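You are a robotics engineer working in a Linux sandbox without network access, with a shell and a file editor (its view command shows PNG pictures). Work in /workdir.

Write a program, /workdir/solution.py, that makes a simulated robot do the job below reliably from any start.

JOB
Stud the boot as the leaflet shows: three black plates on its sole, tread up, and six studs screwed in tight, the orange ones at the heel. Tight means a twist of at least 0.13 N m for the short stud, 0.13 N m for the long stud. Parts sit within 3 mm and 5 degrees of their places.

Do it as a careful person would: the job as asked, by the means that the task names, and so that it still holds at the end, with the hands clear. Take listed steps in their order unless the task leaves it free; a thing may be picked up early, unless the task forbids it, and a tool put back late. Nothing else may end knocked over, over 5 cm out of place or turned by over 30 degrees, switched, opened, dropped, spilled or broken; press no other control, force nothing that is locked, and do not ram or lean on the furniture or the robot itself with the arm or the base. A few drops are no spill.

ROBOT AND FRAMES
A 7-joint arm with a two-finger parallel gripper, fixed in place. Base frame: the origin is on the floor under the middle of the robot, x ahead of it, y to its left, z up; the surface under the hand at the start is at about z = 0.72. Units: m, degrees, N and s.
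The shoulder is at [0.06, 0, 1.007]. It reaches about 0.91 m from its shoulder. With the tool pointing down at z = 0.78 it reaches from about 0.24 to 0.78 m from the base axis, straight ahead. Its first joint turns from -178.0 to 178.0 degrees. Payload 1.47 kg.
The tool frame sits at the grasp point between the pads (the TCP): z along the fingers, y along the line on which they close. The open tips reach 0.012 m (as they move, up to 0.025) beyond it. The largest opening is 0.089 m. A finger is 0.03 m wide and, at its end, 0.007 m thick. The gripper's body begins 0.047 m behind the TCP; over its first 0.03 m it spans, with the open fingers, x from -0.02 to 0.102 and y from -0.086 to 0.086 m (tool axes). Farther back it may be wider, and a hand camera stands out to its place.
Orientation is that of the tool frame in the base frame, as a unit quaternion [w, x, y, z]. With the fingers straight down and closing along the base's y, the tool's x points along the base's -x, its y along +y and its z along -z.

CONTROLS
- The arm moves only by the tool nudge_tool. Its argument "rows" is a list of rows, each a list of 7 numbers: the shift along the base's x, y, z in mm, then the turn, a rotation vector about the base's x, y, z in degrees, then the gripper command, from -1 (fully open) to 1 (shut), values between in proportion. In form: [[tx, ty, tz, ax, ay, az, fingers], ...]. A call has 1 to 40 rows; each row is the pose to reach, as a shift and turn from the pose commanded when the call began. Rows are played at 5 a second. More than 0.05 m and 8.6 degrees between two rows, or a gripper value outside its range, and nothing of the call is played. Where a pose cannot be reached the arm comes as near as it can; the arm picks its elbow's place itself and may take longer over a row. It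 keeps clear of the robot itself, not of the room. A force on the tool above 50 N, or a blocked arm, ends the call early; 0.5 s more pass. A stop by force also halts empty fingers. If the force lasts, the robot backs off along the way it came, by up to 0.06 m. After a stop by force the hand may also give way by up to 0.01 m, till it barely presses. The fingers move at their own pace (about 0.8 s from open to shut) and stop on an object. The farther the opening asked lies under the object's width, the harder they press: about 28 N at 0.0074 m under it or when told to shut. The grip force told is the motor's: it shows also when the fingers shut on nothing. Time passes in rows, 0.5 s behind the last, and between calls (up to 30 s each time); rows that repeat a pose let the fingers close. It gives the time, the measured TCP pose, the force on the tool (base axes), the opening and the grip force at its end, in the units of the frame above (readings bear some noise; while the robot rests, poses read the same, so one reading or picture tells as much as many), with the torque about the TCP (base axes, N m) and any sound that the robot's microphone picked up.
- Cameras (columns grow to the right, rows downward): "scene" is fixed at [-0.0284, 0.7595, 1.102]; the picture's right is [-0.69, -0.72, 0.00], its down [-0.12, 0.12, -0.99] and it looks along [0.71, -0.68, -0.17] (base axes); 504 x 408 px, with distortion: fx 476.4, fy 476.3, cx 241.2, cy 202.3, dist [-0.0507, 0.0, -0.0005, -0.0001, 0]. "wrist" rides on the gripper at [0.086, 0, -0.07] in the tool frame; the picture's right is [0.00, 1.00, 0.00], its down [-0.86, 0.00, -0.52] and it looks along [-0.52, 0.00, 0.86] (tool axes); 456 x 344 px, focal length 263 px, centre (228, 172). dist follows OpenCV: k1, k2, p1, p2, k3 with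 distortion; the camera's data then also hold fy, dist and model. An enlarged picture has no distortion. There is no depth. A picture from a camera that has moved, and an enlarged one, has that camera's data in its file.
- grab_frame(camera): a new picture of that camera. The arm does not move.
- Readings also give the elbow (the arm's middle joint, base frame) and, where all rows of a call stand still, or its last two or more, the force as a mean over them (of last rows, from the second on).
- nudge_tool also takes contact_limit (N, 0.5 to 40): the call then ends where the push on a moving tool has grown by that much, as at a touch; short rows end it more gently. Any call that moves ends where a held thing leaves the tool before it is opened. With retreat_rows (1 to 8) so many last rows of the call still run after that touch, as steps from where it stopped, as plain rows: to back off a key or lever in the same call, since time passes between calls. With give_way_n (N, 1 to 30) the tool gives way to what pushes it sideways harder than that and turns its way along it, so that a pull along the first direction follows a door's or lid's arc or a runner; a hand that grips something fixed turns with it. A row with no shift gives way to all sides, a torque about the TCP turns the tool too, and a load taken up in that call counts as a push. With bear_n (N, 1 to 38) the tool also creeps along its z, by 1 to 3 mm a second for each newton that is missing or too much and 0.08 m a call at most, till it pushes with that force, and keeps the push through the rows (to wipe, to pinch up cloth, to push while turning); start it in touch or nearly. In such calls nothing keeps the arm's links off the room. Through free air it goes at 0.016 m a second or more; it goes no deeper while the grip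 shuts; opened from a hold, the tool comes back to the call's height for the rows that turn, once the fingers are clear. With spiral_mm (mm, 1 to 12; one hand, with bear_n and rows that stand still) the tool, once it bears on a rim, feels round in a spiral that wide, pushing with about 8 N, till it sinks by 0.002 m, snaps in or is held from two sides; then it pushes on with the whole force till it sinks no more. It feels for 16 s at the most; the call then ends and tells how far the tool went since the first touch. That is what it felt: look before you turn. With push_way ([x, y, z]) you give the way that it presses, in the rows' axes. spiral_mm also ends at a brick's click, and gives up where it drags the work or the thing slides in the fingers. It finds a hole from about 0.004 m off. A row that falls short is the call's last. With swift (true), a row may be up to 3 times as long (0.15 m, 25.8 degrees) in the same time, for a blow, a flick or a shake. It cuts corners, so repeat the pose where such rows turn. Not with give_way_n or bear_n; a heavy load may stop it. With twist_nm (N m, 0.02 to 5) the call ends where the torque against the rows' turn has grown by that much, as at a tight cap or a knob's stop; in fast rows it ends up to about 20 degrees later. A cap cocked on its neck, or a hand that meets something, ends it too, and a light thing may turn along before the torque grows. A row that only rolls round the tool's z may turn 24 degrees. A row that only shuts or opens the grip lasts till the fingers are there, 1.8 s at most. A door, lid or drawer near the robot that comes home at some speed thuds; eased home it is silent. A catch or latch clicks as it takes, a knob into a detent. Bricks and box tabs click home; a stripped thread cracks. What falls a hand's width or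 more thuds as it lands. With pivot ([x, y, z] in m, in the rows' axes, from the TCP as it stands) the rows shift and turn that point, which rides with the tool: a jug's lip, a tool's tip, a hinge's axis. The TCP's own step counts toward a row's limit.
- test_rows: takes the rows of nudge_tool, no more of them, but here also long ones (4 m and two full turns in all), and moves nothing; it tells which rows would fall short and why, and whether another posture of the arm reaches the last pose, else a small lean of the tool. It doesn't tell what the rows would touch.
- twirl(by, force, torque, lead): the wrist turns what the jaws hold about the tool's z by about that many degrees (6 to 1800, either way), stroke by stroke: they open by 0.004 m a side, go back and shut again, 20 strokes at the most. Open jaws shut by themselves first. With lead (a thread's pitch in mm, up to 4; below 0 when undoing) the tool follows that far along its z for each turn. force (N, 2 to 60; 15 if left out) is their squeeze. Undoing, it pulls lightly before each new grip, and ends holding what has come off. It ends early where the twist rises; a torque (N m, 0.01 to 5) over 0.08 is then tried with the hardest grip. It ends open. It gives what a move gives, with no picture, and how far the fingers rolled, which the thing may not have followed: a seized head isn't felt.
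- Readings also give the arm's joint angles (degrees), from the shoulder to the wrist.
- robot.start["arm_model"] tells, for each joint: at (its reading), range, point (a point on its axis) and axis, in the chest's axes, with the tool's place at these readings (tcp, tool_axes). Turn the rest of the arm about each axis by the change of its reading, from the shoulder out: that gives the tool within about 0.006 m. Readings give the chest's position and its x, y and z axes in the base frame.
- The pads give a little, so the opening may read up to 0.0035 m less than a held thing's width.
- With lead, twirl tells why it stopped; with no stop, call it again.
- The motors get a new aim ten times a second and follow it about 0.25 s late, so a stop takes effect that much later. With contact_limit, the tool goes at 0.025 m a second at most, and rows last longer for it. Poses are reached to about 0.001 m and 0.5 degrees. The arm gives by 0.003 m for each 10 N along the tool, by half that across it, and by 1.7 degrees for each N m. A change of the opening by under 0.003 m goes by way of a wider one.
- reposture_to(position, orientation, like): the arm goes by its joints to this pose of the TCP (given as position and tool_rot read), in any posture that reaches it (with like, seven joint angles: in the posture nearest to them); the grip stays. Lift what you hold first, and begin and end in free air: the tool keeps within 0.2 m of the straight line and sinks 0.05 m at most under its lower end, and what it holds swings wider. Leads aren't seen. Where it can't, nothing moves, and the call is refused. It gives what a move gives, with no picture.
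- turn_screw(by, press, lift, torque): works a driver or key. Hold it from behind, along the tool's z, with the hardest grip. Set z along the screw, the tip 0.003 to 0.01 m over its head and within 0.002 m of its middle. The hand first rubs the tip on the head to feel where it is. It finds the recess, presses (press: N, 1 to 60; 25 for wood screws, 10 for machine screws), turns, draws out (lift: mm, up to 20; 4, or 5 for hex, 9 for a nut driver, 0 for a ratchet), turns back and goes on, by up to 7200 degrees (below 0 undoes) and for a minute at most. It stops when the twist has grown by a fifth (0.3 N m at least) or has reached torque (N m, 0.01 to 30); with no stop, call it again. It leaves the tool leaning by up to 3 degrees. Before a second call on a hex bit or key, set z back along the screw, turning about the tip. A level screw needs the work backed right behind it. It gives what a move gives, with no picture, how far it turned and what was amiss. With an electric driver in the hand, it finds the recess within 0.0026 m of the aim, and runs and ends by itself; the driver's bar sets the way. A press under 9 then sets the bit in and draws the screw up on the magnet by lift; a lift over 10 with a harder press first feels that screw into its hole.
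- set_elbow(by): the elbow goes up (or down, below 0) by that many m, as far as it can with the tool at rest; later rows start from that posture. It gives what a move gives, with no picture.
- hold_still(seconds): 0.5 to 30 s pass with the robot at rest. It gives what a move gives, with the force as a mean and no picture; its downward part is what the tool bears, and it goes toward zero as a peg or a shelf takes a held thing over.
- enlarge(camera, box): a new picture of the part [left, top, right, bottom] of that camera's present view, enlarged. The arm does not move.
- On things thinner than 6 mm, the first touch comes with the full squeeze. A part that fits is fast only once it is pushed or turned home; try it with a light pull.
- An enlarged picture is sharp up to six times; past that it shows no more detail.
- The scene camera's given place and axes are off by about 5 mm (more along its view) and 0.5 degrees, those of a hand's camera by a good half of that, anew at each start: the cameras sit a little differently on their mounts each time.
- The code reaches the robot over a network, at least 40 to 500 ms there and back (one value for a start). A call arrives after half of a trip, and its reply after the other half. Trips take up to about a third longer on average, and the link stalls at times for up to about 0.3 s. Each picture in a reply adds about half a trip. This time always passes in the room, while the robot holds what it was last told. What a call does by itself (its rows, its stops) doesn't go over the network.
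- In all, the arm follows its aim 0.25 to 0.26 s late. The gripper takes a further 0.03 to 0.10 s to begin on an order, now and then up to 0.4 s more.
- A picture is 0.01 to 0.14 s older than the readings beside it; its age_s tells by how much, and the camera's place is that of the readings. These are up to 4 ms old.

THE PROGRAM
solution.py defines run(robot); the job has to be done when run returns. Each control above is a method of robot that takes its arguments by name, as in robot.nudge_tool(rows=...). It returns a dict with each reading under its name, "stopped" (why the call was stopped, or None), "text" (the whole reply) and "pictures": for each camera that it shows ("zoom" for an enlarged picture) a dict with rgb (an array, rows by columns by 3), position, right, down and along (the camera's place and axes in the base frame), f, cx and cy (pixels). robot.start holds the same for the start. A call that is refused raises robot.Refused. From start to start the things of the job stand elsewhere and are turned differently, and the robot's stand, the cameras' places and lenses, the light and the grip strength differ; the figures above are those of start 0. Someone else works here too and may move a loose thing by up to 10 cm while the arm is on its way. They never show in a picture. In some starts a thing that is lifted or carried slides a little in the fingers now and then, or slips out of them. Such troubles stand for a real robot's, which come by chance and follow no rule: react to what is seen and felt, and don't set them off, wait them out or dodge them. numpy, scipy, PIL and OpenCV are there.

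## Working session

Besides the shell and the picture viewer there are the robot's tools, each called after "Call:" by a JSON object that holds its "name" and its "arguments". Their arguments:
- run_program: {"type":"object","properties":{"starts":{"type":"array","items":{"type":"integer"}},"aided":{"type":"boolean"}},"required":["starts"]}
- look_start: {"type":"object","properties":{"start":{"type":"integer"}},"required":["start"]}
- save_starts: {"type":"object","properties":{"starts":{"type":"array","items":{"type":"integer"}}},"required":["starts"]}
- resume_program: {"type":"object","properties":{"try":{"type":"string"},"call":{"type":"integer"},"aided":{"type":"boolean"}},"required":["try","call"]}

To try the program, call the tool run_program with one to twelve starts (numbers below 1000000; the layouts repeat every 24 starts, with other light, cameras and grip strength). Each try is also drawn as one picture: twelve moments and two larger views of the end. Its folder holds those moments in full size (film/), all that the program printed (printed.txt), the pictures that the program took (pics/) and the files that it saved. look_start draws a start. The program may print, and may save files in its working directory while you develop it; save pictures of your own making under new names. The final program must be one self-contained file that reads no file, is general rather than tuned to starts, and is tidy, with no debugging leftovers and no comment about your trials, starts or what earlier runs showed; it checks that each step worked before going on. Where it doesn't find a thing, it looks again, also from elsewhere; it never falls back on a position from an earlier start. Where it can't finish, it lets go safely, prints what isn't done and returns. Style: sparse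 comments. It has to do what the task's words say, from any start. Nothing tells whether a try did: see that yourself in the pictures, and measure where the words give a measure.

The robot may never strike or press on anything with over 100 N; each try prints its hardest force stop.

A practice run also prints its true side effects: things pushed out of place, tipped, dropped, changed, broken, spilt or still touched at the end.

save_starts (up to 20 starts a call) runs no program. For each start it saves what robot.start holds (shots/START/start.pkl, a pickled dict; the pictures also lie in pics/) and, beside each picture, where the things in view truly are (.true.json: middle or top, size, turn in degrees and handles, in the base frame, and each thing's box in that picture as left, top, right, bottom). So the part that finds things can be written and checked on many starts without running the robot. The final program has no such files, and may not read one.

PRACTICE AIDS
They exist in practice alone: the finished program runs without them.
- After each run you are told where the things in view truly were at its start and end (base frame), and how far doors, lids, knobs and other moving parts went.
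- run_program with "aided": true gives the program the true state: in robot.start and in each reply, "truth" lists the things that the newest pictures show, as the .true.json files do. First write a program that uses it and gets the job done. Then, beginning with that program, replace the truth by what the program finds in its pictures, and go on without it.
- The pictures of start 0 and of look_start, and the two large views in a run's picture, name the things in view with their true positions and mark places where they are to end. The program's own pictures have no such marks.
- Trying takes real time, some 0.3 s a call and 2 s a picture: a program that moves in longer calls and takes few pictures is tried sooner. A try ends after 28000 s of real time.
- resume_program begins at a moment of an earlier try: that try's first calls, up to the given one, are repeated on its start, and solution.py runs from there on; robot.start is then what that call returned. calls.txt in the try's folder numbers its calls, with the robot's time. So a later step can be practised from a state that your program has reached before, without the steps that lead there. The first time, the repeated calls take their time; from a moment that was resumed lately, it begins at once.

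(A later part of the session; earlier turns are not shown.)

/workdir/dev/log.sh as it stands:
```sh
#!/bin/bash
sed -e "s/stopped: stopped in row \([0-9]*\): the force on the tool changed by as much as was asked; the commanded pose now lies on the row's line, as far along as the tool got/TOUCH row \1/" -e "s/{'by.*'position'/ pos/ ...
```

```bash
cd /workdir; ls runs; ls runs/012_start0 | head -20; bash dev/log.sh runs/012_start0 | head -230; cat dev/x2.py; cat dev/t9.py
```

```text
003_start0
004_start0
005_start0
006_start0
007_start0
008_start0
009_start13
009_start15
009_start18
009_start23
009_start6
009_start8
010_start0
010_start18
010_start8
011_start0
011_start18
011_start8
012_start0
012_start18
012_start8
013_start0
013_start18
013_start8
calls.txt
film
film.png
pics
printed.txt
solution.py
v001.pkl
v002.pkl
v003.pkl
v004.pkl
v005.pkl
v006.pkl
v007.pkl
v008.pkl
v009.pkl
v010.pkl
v011.pkl
v012.pkl
v013.pkl
v014.pkl
[ 39 #10] calibration [ 0.58 3.01 3.03 0.07 0.18 -0.27 -3. -1.49 -0.02 0.33] 0.41 0.26
[ 39 #10] boot [ 0.6553 -0.0298 0.72 ] 0.05 8
[ 47 #12] inspect [ 8.3 242.3 25. ] ('heel plate', 0, [ 5.2, 245. , 25. ]), 93)
[ 47 #13] inspect [ 82.3 236.3 25. ] ('ball plate', 0, [ 85.4, 237.7, 25. ]), 90)
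[ 47 #14] inspect [-71.7 248.3 25. ] ('toe plate', 0, [-74.8, 239.6, 25. ]), 88)
[ 47 #14] grasp heel plate t0 [ 5.2 245. 25. ] cost 1.3 w46 play 4.5 slant 0 lean 0 [ 20. 42. -0. 82. 0. 56. -73.]
[ 59 #15] inspect [ 5.2 245. 25. ] ('heel plate', 0, [ 4.8, 245.2, 25. ]), 93)
[ 59 #15] grasp heel plate t0 [ 4.8 245.2 25. ] cost 0.0 w46 play 4.5 slant 0 lean 0 [ 20. 42. -0. 83. 0. 56. -73.]
[ 71 #15] settle 4 [-0.2 -0.8 -1. ] 0.26
[ 72 #15] at grasp [-0.2 -0.9 0.3]
[ 74 #15] width 0.046
[ 77 #16] in hand [-0.2 -0.2 -0. ] [-0.4 -0.4 0.3] [164.55 0.85] 0.046
[ 77 #16] carry seat [ -1. 101.9 201.9] 1 [ 7. 25. -0. 84. 0. 70. 6.]
[ 83 #17] in hand [-0. -0. -0.] [-0.1 0.3 -0.1] [155.04 0.82] 0.046
[ 83 #17] carry seat [ -0.9 101.8 201.8] 0 [ 7. 25. -0. 84. 0. 70. 6.]
[ 94 #17] settle 4 [-0. -0.8 -0.4] 0.08
[ 95 #17] TOUCH row 4 [0.0, 0.3, -0.2]
[ 95 #17] lowered [-0.1 -0.4 7.1] [0.0, 0.3, -0.2]
[ 100 #17] TOUCH row 3 [-0.4, 0.7, 0.3]
[ 100 #17] lowered [ 0.7 -0.1 7.7] [-0.4, 0.7, 0.3]
[ 104 #17] TOUCH row 5 [-0.5, 0.1, -0.4]
[ 104 #17] lowered [-0.2 0.8 6.8] [-0.5, 0.1, -0.4]
[ 109 #17] lowered [-0.5 0.5 -0. ] [0.3, 0.1, 0.3]
[ 114 #18] seated? heel plate [-0.3 0. -0. ] [-0. -0.4 0.2] [198.11 0.83]
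[ 114 #18] grasp ball plate t0 [ 85.4 237.7 25. ] cost 1.5 w38 play 4.5 slant 5 lean 5 [ 15. 61. -0. 48. 5. 70. -77.]
[ 122 #19] inspect [ 85.4 237.7 25. ] ('ball plate', 0, [ 84.8, 237.7, 25. ]), 90)
[ 122 #19] grasp ball plate t0 [ 84.8 237.7 25. ] cost 0.2 w38 play 4.5 slant 0 lean 0 [ 17. 63. -0. 44. 0. 72. -73.]
[ 135 #19] settle 4 [0.3 0.2 0.1] 0.22
[ 136 #19] at grasp [-0.1 0.2 0.9]
[ 138 #19] width 0.0379
[ 141 #20] in hand [-0.5 -0.1 -0.1] [ 0.2 -0.6 -0.1] [171.48 0.86] 0.0379
[ 141 #20] carry seat [ 0.3 -18.1 203.4] 1 [-5. 25. 0. 85. -0. 70. -4.]
[ 149 #21] in hand [-0. 0. 3.5] [-0.3 0.4 0. ] [156.33 0.8 ] 0.0379
[ 149 #21] carry seat [ 0.5 -18.2 206.9] 0 [-5. 25. -0. 84. 0. 71. -5.]
[ 160 #21] settle 4 [-0.4 -0.5 -0.1] 0.34
[ 162 #21] TOUCH row 4 [0.1, -0.7, -0.5]
[ 162 #21] lowered [-0.3 -0.2 6.4] [0.1, -0.7, -0.5]
[ 166 #21] TOUCH row 4 [-0.4, -0.2, 0.6]
[ 166 #21] lowered [ 1.2 -0.3 7.9] [-0.4, -0.2, 0.6]
[ 171 #21] TOUCH row 5 [-0.3, -0.6, -1.9]
[ 171 #21] lowered [-0.1 0.7 6.4] [-0.3, -0.6, -1.9]
[ 176 #21] TOUCH row 5 [1.2, 0.1, -1.7]
[ 176 #21] lowered [-0.8 0.2 5.9] [1.2, 0.1, -1.7]
[ 180 #21] TOUCH row 6 [0.3, 0.0, -0.8]
[ 180 #21] lowered [-0.4 -1. 7. ] [0.3, 0.0, -0.8]
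Trying again: the ball plate does not go over its sockets
[ 183 #21] carry lay_down [-209.7 -240.6 30.3] 0 [-35. 17. 0. 128. -0. 35. 25.]
[ 189 #22] in hand [ 0. -0. 0.] [-0. -0.1 0. ] [187.97 0.9 ] 0.0379
[ 189 #22] carry lay_down [-209.7 -240.6 30.3] 0 [-35. 17. 0. 128. -0. 35. 25.]
[ 200 #22] settle 4 [-0.3 -0.7 -0.4] 0.39
[ 202 #22] TOUCH row 4 [0.1, -0.7, 1.1]
[ 206 #23] inspect [-210.2 -240.9 4. ] ('ball plate', 0, [-209.9, -241.2, 3.9]), 120)
[ 206 #23] grasp ball plate t0 [-209.9 -241.2 3.9] cost 0.1 w38 play 4.5 slant 0 lean 0 [-35. 16. 0. 128. -0. 36. 25.]
[ 212 #24] inspect [-209.9 -241.2 3.9] ('ball plate', 0, [-209.9, -241.4, 3.9]), 120)
[ 212 #24] grasp ball plate t0 [-209.9 -241.4 3.9] cost 0.1 w38 play 4.5 slant 0 lean 0 [-35. 16. 0. 128. -0. 35. 25.]
[ 224 #24] settle 4 [-0.1 0.5 0.4] 0.4
[ 225 #24] at grasp [-0. 0.7 0.3]
[ 227 #24] width 0.0378
[ 230 #25] in hand [-0.6 -0. 0.1] [-0. -0.3 -0.1] [183.12 0.9 ] 0.0378
[ 230 #25] carry seat [ -0.3 -18.1 203. ] 0 [-5. 25. -0. 85. 0. 70. -5.]
[ 236 #26] in hand [-0.5 0. 2.3] [-0.1 -0.3 0.1] [152.51 0.8 ] 0.0378
[ 236 #26] carry seat [ 0.1 -18.2 205.3] 1 [-5. 25. -0. 85. 0. 70. -5.]
[ 242 #26] settle 0 [-0.3 -0.2 0.1] 0.31
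[ 244 #26] lowered [-0.5 -0.1 -0.1] [0.3, -0.2, 1.4]
[ 249 #27] seated? ball plate [-0.2 -0.2 -0.3] [-0.2 -0.2 -0.2] [209.44 0.85]
[ 249 #27] grasp toe plate t0 [-74.8 239.6 25. ] cost 1.2 w38 play 4.5 slant 0 lean 0 [ 22. 28. -0. 106. 0. 47. -66.]
[ 256 #28] inspect [-74.8 239.6 25. ] ('toe plate', 0, [-75.1, 239.8, 25. ]), 88)
[ 256 #28] grasp toe plate t0 [-75.1 239.8 25. ] cost 0.0 w38 play 4.5 slant 0 lean 0 [ 22. 28. -0. 106. 0. 46. -66.]
[ 268 #28] settle 4 [-0.2 -0.2 0.4] 0.16
[ 269 #28] at grasp [-0.1 -0.1 0.5]
[ 271 #28] width 0.0379
[ 274 #29] in hand [-0.2 -0. 0. ] [-0. -0.4 -0.1] [184.28 0.87] 0.0379
[ 274 #29] carry seat [ -2.7 -68.5 203.1] 0 [-9. 26. -0. 83. 0. 70. -9.]
[ 281 #30] in hand [ 0.3 -0.1 0.1] [ 0.3 0.4 -0. ] [182.87 0.87] 0.0379
[ 281 #30] carry seat [ -2.8 -68.5 203.1] 0 [-9. 26. 0. 83. -0. 71. -9.]
[ 292 #30] settle 4 [-0.1 -0.3 0.5] 0.57
[ 294 #30] lowered [-0.2 0.3 0.2] [-0.6, 0.5, 1.2]
[ 299 #31] seated? toe plate [-0.5 0.2 -0.9] [ 1.6 -0.1 0.2] [223.49 0.86]
[ 305 #32] block [-0.2 -0.1 -0.2] (379.3401780701591, 0.8345388706343653)
[ 311 #34] inspect [ 61.9 -164.8 19. ] ('long stud', 103, [ 61.4, -165. , 19.5]), -83)
[ 311 #35] inspect [-132.1 -310.8 19. ] ('long stud', 0, [-133.3, -312. , 24.8]), 33)
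[ 311 #36] inspect [ 59.9 -302.8 19. ] ('short stud', 90, [ 62.1, -308.1, 19.5]), 37)
[ 311 #37] inspect [ 13.9 -206.8 19. ] ('short stud', 0, [ 11.6, -209.8, 28. ]), 47)
[ 311 #38] inspect [ 15.9 -308.8 19. ] ('short stud', 90, [ 16.5, -309.5, 19.5]), -53)
[ 311 #39] inspect [-144.1 -182.8 19. ] ('short stud', 0, [-143.5, -184. , 22. ]), 8)
[ 311 #39] grasp long stud t0 [-133.3 -312. 24.8] cost 2.3 w17 play 4.5 slant 0 lean 0 [-37. 30. -0. 102. 0. 48. -39.]
[ 330 #40] inspect [-133.3 -312. 24.8] ('long stud', 0, [-133.4, -311.9, 24.8]), 35)
[ 330 #40] grasp long stud t0 [-133.4 -311.9 24.8] cost 1.3 w17 play 4.5 slant 0 lean 0 [-37. 30. 0. 102. -0. 48. -41.]
[ 344 #40] settle 4 [-0. 0.5 0.3] 0.14
[ 345 #40] at grasp [-0.6 -0.4 -0. ]
[ 347 #40] width 0.0168
[ 350 #41] in hand [-0.3 -0. -0. ] [-0. -0.2 1. ] [47.38 0.69] 0.0168
[ 350 #41] carry screw [-22. 102.2 218.9] 0 [ 7. 21. 0. 89. -0. 70. 1.]
[ 357 #42] in hand [ 0. -0. -0.] [0. 0.1 0. ] [49.88 0.71] 0.0168
[ 357 #42] carry screw [-22.1 102.2 218.9] 0 [ 7. 21. 0. 89. -0. 70. 1.]
[ 368 #42] settle 4 [-0.4 0.1 -0.3] 0.58
[ 370 #42] TOUCH row 4 [0.4, 0.5, 0.4]
[ 370 #42] touch [-0.4 -0.3 -0.5] [0.4, 0.5, 0.4]
[ 428 #42] twirl pos: [0.6333, 0.0723, 0.9365], rolled: 900.0, 'strokes': 7}
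[ 428 #43] stud [-0. 0.1 3.3] [73.8 0.75]
[ 488 #43] twirl pos: [0.6332, 0.072, 0.9337], rolled: 900.0, 'strokes': 7}
[ 488 #44] stud [ 0. -0. 0.7] [74.44 0.76]
[ 500 #44] stopped: the twist at the wrist rose to the torque asked for [0.7, 0.2, 0.8]
[ 500 #44] twirl pos: [0.6335, 0.0722, 0.9337], rolled: 11.0, 'strokes': 2}
[ 500 #45] stud [-0. 0. 0.6] [66.99 0.71]
[ 504 #46] stud [-0. -0. 0.9] [79.54 0.77]
[ 504 #46] grasp long stud t103 [ 61.4 -165. 19.5] cost 15.4 w20 play 2.0 slant -115 lean 12 [-21. 64. -0. 43. 11. 79. 60.]
[ 514 #47] inspect [ 61.4 -165. 19.5] ('long stud', 103, [ 61.9, -165.4, 19.5]), -84)
[ 514 #47] grasp long stud t103 [ 61.9 -165.4 19.5] cost 14.3 w20 play 2.0 slant -115 lean 12 [-21. 64. -0. 43. 11. 78. 60.]
[ 526 #47] settle 4 [-0.3 -0. -0.4] 0.28
[ 527 #47] at grasp [-0.2 -0.1 -0.7]
[ 528 #47] width 0.0195
[ 532 #48] in hand [ 0. -0. 0.1] [-0.1 -0.7 0.2] [61.83 0.78] 0.0195
[ 532 #48] carry lay_down [-213.6 -320.9 30.8] 11 [-43. 22. -2. 122. 20. 32. 104.]
[ 538 #49] in hand [-0. -0. 0.] [-0.1 0.1 0.1] [63.7 0.8] 0.0195
[ 538 #49] carry lay_down [-213.7 -320.9 30.8] 11 [-43. 22. -2. 122. 20. 32. 104.]
[ 550 #49] settle 4 [-0.8 0.1 0.1] 0.36
[ 556 #50] inspect [-210.1 -319.3 8.8] ('long stud', 103, [-210.1, -318.9, 8.5]), -165)
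[ 556 #50] grasp long stud t103 [-210.1 -318.9 8.5] cost 9.3 w20 play 4.5 slant 90 lean 13 [-38. 29. 0. 106. -13. 54. -44.]
[ 565 #51] inspect [-210.1 -318.9 8.5] ('long stud', 103, [-209.8, -318.9, 8.5]), -165)
[ 565 #51] grasp long stud t103 [-209.8 -318.9 8.5] cost 8.0 w20 play 4.5 slant 90 lean 13 [-38. 29. 0. 106. -13. 54. -44.]
[ 577 #51] settle 4 [ 0.3 -0.1 0.3] 0.23
[ 578 #51] at grasp [ 0.6 -0. 0.3]
[ 580 #51] width 0.0197
[ 583 #52] in hand [ 0.3 -0. 0.1] [-0. 0.6 -0.2] [61.22 0.69] 0.0197
[ 583 #52] carry stand_in_hole [ -58.7 -224.7 45.9] 74 [ -48. 57. -0. 79. 66. 90. -139.]
[ 591 #53] in hand [ 0.2 -0.1 0.1] [-0. 0.5 0.5] [63.69 0.72] 0.0197
[ 591 #53] carry stand_in_hole [ -58.6 -224.9 45.9] 74 [ -48. 57. -0. 79. 66. 90. -139.]
[ 598 #53] settle 1 [ 0.1 -0.2 -0.2] 0.15
[ 600 #53] TOUCH row 6 [0.2, 0.4, 0.5]
[ 600 #53] lowered [-0.8 0.2 -0.1] [0.2, 0.4, 0.5]
[ 605 #54] inspect [ -49.4 -207.1 33.2] ('long stud', 0, [ -50.5, -209.2, 30.8]), -1)
[ 605 #54] grasp long stud t0 [ -50.5 -209.2 30.8] cost 2.5 w17 play 4.5 slant 0 lean 0 [-25. 34. -0. 95. 0. 51. -54.]
[ 614 #55] inspect [ -50.5 -209.2 30.8] ('long stud', 0, [ -51. , -209.8, 30.8]), 57)
[ 614 #55] grasp long stud t0 [ -51. -209.8 30.8] cost 1.3 w17 play 4.5 slant 0 lean 0 [-25. 34. -0. 95. 0. 51. -52.]
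[ 628 #55] settle 4 [ 0. -0.5 -0. ] 0.18
[ 629 #55] at grasp [-0.6 0. -0.3]
[ 631 #55] width 0.0175
[ 634 #56] in hand [ 0.1 -0. -0. ] [-0. -0.6 -1.3] [55.17 0.71] 0.0175
[ 634 #56] carry screw [ 20.8 102.1 218.6] 0 [ 7. 30. 0. 75. -0. 74. 1.]
[ 643 #57] in hand [-1.1 -0. 1.4] [ 0.3 -0.4 1.5] [65.5 0.77] 0.0175
[ 643 #57] carry screw [ 21.9 102.2 220. ] 0 [ 7. 31. 0. 75. -0. 75. 1.]
[ 654 #57] settle 4 [ 1.1 0.8 -0.2] 0.04
[ 656 #57] TOUCH row 6 [-2.4, -0.9, 1.6]
[ 656 #57] touch [-0.4 -0.1 -1.4] [-2.4, -0.9, 1.6]
[ 714 #57] twirl pos: [0.6772, 0.0725, 0.9365], rolled: 900.0, 'strokes': 7}
[ 714 #58] stud [-0. 0. 2.9] [80.26 0.79]
[ 773 #58] twirl pos: [0.677, 0.0724, 0.9347], rolled: 900.0, 'strokes': 7}
[ 773 #59] stud [0. 0. 0.4] [81.12 0.8 ]
[ 786 #59] stopped: the twist at the wrist rose to the torque asked for [0.3, 0.3, 0.0]
[ 786 #59] twirl pos: [0.6772, 0.0722, 0.9346], rolled: 11.0, 'strokes': 2}
[ 786 #60] stud [-0. -0. 0.5] [78.13 0.78]
[ 790 #61] stud [-0. -0. 0.6] [84.9 0.8]
[ 790 #61] grasp short stud t0 [ 11.6 -209.8 28. ] cost 2.1 w17 play 4.5 slant 0 lean 0 [-23. 47. -0. 74. -0. 60. 20.]
[ 803 #62] inspect [ 11.6 -209.8 28. ] ('short stud', 0, [ 11.9, -210. , 28. ]), 45)
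[ 803 #62] grasp short stud t0 [ 11.9 -210. 28. ] cost 1.3 w17 play 4.5 slant 0 lean 0 [-23. 47. -0. 74. 0. 60. 22.]
[ 810 #62] settle 0 [-0.3 -0.2 -0. ] 0.3
[ 812 #62] at grasp [-0.5 -0.1 -0. ]
[ 813 #62] width 0.0172
[ 817 #63] in hand [ 0.1 -0.1 0. ] [-0. 0.1 -0.7] [58.09 0.76] 0.0172
[ 817 #63] carry screw [-24.6 -18.1 218.9] 0 [-5. 20. 0. 91. -0. 69. -0.]
[ 825 #64] in hand [-1.7 0. 4.1] [-0. 0.4 0.4] [62.11 0.77] 0.0167
[ 825 #64] carry stand_in_hole [ -48.8 -210.9 55.1] 1 [-25. 35. -0. 94. 0. 51. 5.]
[ 831 #65] in hand [ 0. 0. -0.] [-0. 0.1 -0.1] [62.43 0.77] 0.0167
[ 831 #65] carry stand_in_hole [ -48.8 -210.9 55.1] 1 [-25. 35. -0. 94. 0. 51. 5.]
[ 839 #65] settle 2 [ 0.2 -0.2 0.2] 0.16
[ 841 #65] TOUCH row 4 [-0.9, 0.0, -0.8]
[ 841 #65] lowered [ 0.3 -0.1 4.2] [-0.9, 0.0, -0.8]
[ 846 #65] TOUCH row 4 [-1.1, 0.2, 0.5]
[ 846 #65] lowered [ 0.3 -0. 4.3] [-1.1, 0.2, 0.5]
[ 851 #65] lowered [-0. 0.3 -1.1] [-0.7, 0.0, 0.2]
[ 855 #66] inspect [ -50.2 -209.8 27. ] ('short stud', 0, [ -49.5, -210.4, 28. ]), 1)
[ 855 #66] grasp short stud t0 [ -49.5 -210.4 28. ] cost 1.3 w17 play 4.5 slant 0 lean 0 [-25. 34. -0. 95. 0. 51. 3.]
[ 866 #67] inspect [ -49.5 -210.4 28. ] ('short stud', 0, [ -49.3, -210.5, 28. ]), 0)
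[ 866 #67] grasp short stud t0 [ -49.3 -210.5 28. ] cost 1.3 w17 play 4.5 slant 0 lean 0 [-25. 34. -0. 95. 0. 51. 5.]
[ 880 #67] settle 4 [ 0.1 0.5 -0.5] 0.24
[ 882 #67] at grasp [0.2 0.3 0.7]
[ 883 #67] width 0.0171
[ 886 #68] in hand [-0.9 -0. 0. ] [-0.1 -0.2 0.6] [62.3 0.78] 0.0171
[ 886 #68] carry screw [-23.2 -18.2 219.6] 0 [-5. 20. 0. 90. -0. 69. -0.]
[ 894 #69] in hand [-0. -0. 0.] [-0.1 -0.2 0. ] [58.13 0.75] 0.0171
[ 894 #69] carry screw [-23.2 -18.2 219.6] 0 [-5. 20. 0. 90. -0. 69. -0.]
[ 900 #69] settle 0 [-0.1 0.1 -0. ] 0.25
[ 902 #69] TOUCH row 7 [0.1, 0.3, 0.7]
[ 902 #69] touch [ 0.2 0.2 -1.3] [0.1, 0.3, 0.7]
[ 959 #69] twirl pos: [0.6315, -0.0481, 0.9362], rolled: 900.0, 'strokes': 7}
[ 959 #70] stud [-0. -0. 2.8] [67.57 0.72]
[ 1010 #70] twirl pos: [0.631, -0.0479, 0.9338], rolled: 900.0, 'strokes': 6}
[ 1010 #71] stud [0. 0. 0.6] [66.4 0.72]
[ 1030 #71] stopped: the twist at the wrist rose to the torque asked for [-0.3, 0.5, -1.0]
[ 1030 #71] twirl pos: [0.6312, -0.0481, 0.9338], rolled: 11.0, 'strokes': 2}
[ 1030 #72] stud [0. 0. 0.4] [58.24 0.67]
[ 1034 #73] stud [-0. 0.1 0.3] [70.24 0.71]
[ 1034 #73] grasp short stud t0 [-143.5 -184. 22. ] cost 2.3 w17 play 4.5 slant 0 lean 0 [-25. 18. 0. 121. 0. 41. -3.]
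[ 1045 #74] inspect [-143.5 -184. 22. ] ('short stud', 0, [-143.4, -184. , 22. ]), 9)
[ 1045 #74] grasp short stud t0 [-143.4 -184. 22. ] cost 1.3 w17 play 4.5 slant 0 lean 0 [-25. 18. 0. 121. -0. 41. -4.]
[ 1052 #74] settle 0 [ 0.3 0.2 -0.1] 0.24
[ 1053 #74] at grasp [0.1 0.2 0.1]
[ 1055 #74] width 0.0001
Trying again: the fingers did not close on the short stud
[ 1060 #74] grasp short stud t90 [ 16.5 -309.5 19.5] cost 8.9 w20 play 4.5 slant 90 lean 0 [-30. 60. 0. 52. -0. 69. 71.]
[ 1066 #75] inspect [ 16.5 -309.5 19.5] ('short stud', 90, [ 16.3, -309.5, 19.5]), 71)
[ 1066 #75] grasp short stud t90 [ 16.3 -309.5 19.5] cost 7.8 w20 play 4.5 slant 90 lean 0 [-30. 60. -0. 51. 0. 69. 70.]
[ 1078 #75] settle 4 [ 0.2 0.2 -0. ] 0.27
[ 1080 #75] at grasp [0.2 0.1 0.3]
[ 1081 #75] width 0.0196
[ 1084 #76] in hand [-0.1 -0. -0. ] [-0. -0.2 -0.2] [54.58 0.67] 0.0196
[ 1084 #76] carry stand_in_hole [ -58.5 -224.4 45.9] 74 [ -48. 57. -0. 79. 66. 90. -139.]
[ 1094 #77] in hand [-0.2 -0. 0. ] [-0. -0. 0.1] [69.73 0.77] 0.0196
[ 1094 #77] carry stand_in_hole [ -58.4 -224.4 45.9] 74 [ -48. 57. -0. 79. 66. 90. -139.]
[ 1103 #77] settle 3 [-0. 0.3 0.1] 0.33
[ 1105 #77] lowered [ 0.3 -0.4 -0.4] [0.8, 0.0, 2.9]
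[ 1110 #78] inspect [ -48.7 -208.2 30. ] ('short stud', 0, [ -49.4, -209.5, 28. ]), -2)
[ 1110 #78] grasp short stud t0 [ -49.4 -209.5 28. ] cost 2.5 w17 play 4.5 slant 0 lean 0 [-25. 34. -0. 95. 0. 51. -54.]
[ 1120 #79] inspect [ -49.4 -209.5 28. ] ('short stud', 0, [ -49.5, -209.5, 28. ]), 57)
[ 1120 #79] grasp short stud t0 [ -49.5 -209.5 28. ] cost 1.3 w17 play 4.5 slant 0 lean 0 [-25. 34. -0. 95. 0. 51. -52.]
[ 1128 #79] settle 1 [-0.3 -0.2 0.1] 0.18
[ 1130 #79] at grasp [-0.3 -0.2 -0.7]
[ 1131 #79] width 0.0171
[ 1134 #80] in hand [ 0.1 -0. 0. ] [ 0. -0.2 -0.8] [47.99 0.7 ] 0.0171
[ 1134 #80] carry screw [ 23.4 -18.1 218.2] 0 [-4. 31. 0. 75. -0. 74. -0.]
[ 1142 #81] in hand [ 0.1 -0. 0. ] [ 0. 0.1 -0. ] [48.08 0.68] 0.0171
[ 1142 #81] carry screw [ 23.3 -18.1 218.3] 0 [-4. 30. 0. 75. -0. 74. -0.]
[ 1153 #81] settle 4 [-0.3 0.3 -0. ] 0.33
[ 1154 #81] TOUCH row 4 [0.4, 0.7, 0.6]
[ 1154 #81] touch [ 0.4 -0.2 0.4] [0.4, 0.7, 0.6]
[ 1212 #81] twirl pos: [0.6792, -0.0479, 0.9367], rolled: 900.0, 'strokes': 7}
[ 1212 #82] stud [0. 0. 2.9] [67.1 0.72]
[ 1271 #82] twirl pos: [0.6794, -0.048, 0.9341], rolled: 900.0, 'strokes': 7}
[ 1271 #83] stud [-0. -0. 0.8] [64.11 0.7 ]
def short(r): return " | ".join(l for l in r["text"].splitlines() if not any(l.startswith(k) for k in ("time_s","position","tool_rot","joint","elbow","chest","gripper_w","grip_force","moment")))[:400]
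def trial(job, way, depth, off, mode):
    arm = job.arm
    arm.move(way.goal.shifted((depth + 0.002) * Z + np.append(off, 0) * MM), step=0.004)
    p0 = ((arm.tool.p - way.goal.p) / MM).round(1)
    arm.shift(-(depth + 0.003) * Z, step=0.0015, rest=1, contact_limit=mode[0])
    log(mode, "from", p0, "->", ((arm.tool.p - way.goal.p) / MM).round(1), arm.reply["ft_force"])
    if arm.tool.p[2] > way.goal.p[2] + 0.4 * depth and len(mode) > 1:
        t = arm.reply["time_s"]
        r = arm.read(arm.robot.nudge_tool(rows=[[0, 0, 0, 0, 0, 0, 1]] * 3, bear_n=mode[1], spiral_mm=mode[2], push_way=[0, 0, -1]))
        arm.aim = arm.tool
        log("     spiral ->", ((arm.tool.p - way.goal.p) / MM).round(1), round(r["time_s"] - t, 1), short(r))
    arm.shift((depth + 0.003) * Z, step=0.003)
    arm.move(way.above.shifted(0.006 * Z))
    job.feel_grip()
def run(robot):
    job = Job(robot); arm = job.arm
    job.find_station(); y = job.station.boot.p[1]
    if y < -0.05 or y > 0.2:
        rng = np.random.default_rng(1); ch = job.chain
        def go(q):
            a = arm.q.copy(); path = ch.forward(np.linspace(a, q, 30))[0].p
            d = unit(path[-1] - path[0]); stray = np.linalg.norm(np.cross(path - path[0], d), axis=1).max()
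            t = arm.reply["time_s"]
            try: arm.reposture(ch.forward(q)[0], q); res = f"ok {arm.reply['time_s'] - t:.1f}s"
            except robot.Refused as e: res = "REFUSED " + str(e)[:30]
            log(a.round(), q.round(), f"stray {stray:.2f} sink {path[[0, -1], 2].min() - path[:, 2].min():.3f} len {np.linalg.norm(path[-1] - path[0]):.2f} far {np.abs(q - a).max():.0f}", res)
        if y > 0.2:
            a = np.array([-29, 14, -2, 121, -159, -41, -114.]); b = np.array([-25, 10, -1, 89.5, -58, 37.5, -129.5])
            job.travel(a); go(b); job.travel(a); go((a + b) / 2); go(b); go(np.array([-21, 55, 0, 58, 43, 116, -145.]))
            job.travel(np.array([0, -10, 0, 90, 0, 70, 0.]))
        n = 0
        while n < 40:
            R = hand(rng.uniform(-180, 180, 1), rng.uniform(0, 75, 1)); p = rng.uniform([0.35, -0.4, 1.1], [0.58, 0.3, 1.15])[None]
            q, s = ch.postures(Pose(p, R))
            if np.isfinite(s[0]): go(q[0]); n += 1
        return
    if y > 0.05:
        job.take(PLATES[2]); 
        for off, mode in [((0, 0), (10,)), ((0.8, 0), (10,)), ((-1.2, 0), (10,)), ((0, 1), (10,)), ((0, -1), (10,)), ((1, 0), (3, 8, 3)), ((-2, 0), (3, 8, 3)), ((0, 2), (3, 8, 3)), ((1.5, -1.5), (3, 8, 3)), ((1, 1), (3, 5, 2)), ((-2, -2), (3, 5, 4))]:
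            way = plan_seat(job.planner, job.held, arm.q)
            if not job.way: job.travel(way.posture, way.standoff); job.feel_grip(); way = plan_seat(job.planner, job.held, arm.q); job.way = way
            trial(job, way, 0.008, off, mode)
        return
    job.measure_block(); job.take(LONG)
    for off, mode in [((0, 0), (7,)), ((0.8, 0), (7,)), ((-1.2, 0), (7,)), ((0, 1), (7,)), ((1, 0), (3, 6, 3)), ((-2, 0), (3, 6, 3)), ((0, 2), (3, 6, 3)), ((1.5, -1.5), (3, 6, 3))]:
        way = plan_hole(job.planner, job.held, arm.q)
        if not job.way: job.travel(way.posture, way.standoff); job.feel_grip(); way = plan_hole(job.planner, job.held, arm.q); job.way = way
        trial(job, way, 0.0058, off, mode)
    socket = job.station.boot @ (SOCKETS[0] + (PLATE_TOP - RING) * Z); job.back_out()
    for off in ((0, 0), (1, 0), (0, 1.2), (-1.6, 0), (0, -2)):
        way = plan_socket(job.planner, job.held, socket, arm.q)
        if not job.way: job.travel(way.posture, way.standoff); job.feel_grip(); way = plan_socket(job.planner, job.held, socket, arm.q); job.way = way
        arm.move(way.goal.shifted(0.0025 * Z + np.append(off, 0) * MM), step=0.004)
        arm.shift(-0.005 * Z, step=0.001, rest=1, contact_limit=3)
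        log("touch", off, ((arm.tool.p - way.goal.p) / MM).round(1), job.held.grip.p.round(4))
        arm.twirl(by=400, lead=PITCH, torque=TIGHT); log(short(arm.reply)); job.stud_height(LONG, socket)
        arm.twirl(by=-900, lead=-PITCH); log(short(arm.reply))
        arm.grip(0); arm.shift(0.012 * Z, step=0.002, contact_limit=5); arm.move(way.above.shifted(0.006 * Z))
        job.held.grip = Pose(np.array([0, 0, tip_reach(0.017) + 0.003]), np.diag([1., -1, -1])); job.feel_grip()
exec(open('dev/lib.py').read())
cases=[('012_start0',n,s) for n,s in ((41,LONG),(42,LONG),(56,LONG),(57,LONG),(63,SHORT),(64,SHORT),(68,SHORT),(69,SHORT),(80,SHORT),(95,SHORT),(121,SHORT),(122,SHORT))]+[('012_start18',n,LONG) for n in (60,64,65,69)]+[('013_start0',n,LONG) for n in (20,21,30)]
ims=[]
for run,n,sh in cases:
    v=load(f'runs/{run}/v{n:03d}.pkl')
    out=[]
    for d in range(-4,7):
        best=None
        for roll in (0,30):
          for dz in (0,2):
            p=v.tool@Pose(np.array([0,0,tip_reach(.017)+.003+dz*MM]),np.diag([1.,-1,-1])@turn(roll*Z))
            ray=unit(p@sh.middle-v.camera.p); ax=np.stack([np.cross(v.tool.R[:,1],ray),v.tool.R[:,1],ray],1)
            p=refine(v,sh,p.shifted(ray*d*MM),ax,[2,0.3,0.02,0.5,1,3])
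            a=agreement(v,sh,p)
            if best is None or a[0]>best[0]: best=a[0],p
        out.append(best)
    k=int(np.argmax([o[0] for o in out])); g=v.tool.inv()@out[4][1]
    print(run,n,sh.name,np.round([o[0] for o in out]).astype(int),'best',k-4,((g.p-[0,0,tip_reach(.017)+.003])*1e3).round(1))
    if n in (42,57,64,69) and run=='012_start0':
        ims.append(crop(v,draw(v,sh,out[4][1],k=3),out[4][1]@sh.middle,0.017,3,420)); 
        ims.append(crop(v,cv2.resize(v.rgb,None,fx=3,fy=3,interpolation=cv2.INTER_CUBIC),out[4][1]@sh.middle,0.017,3,420))
show(ims,4)
```

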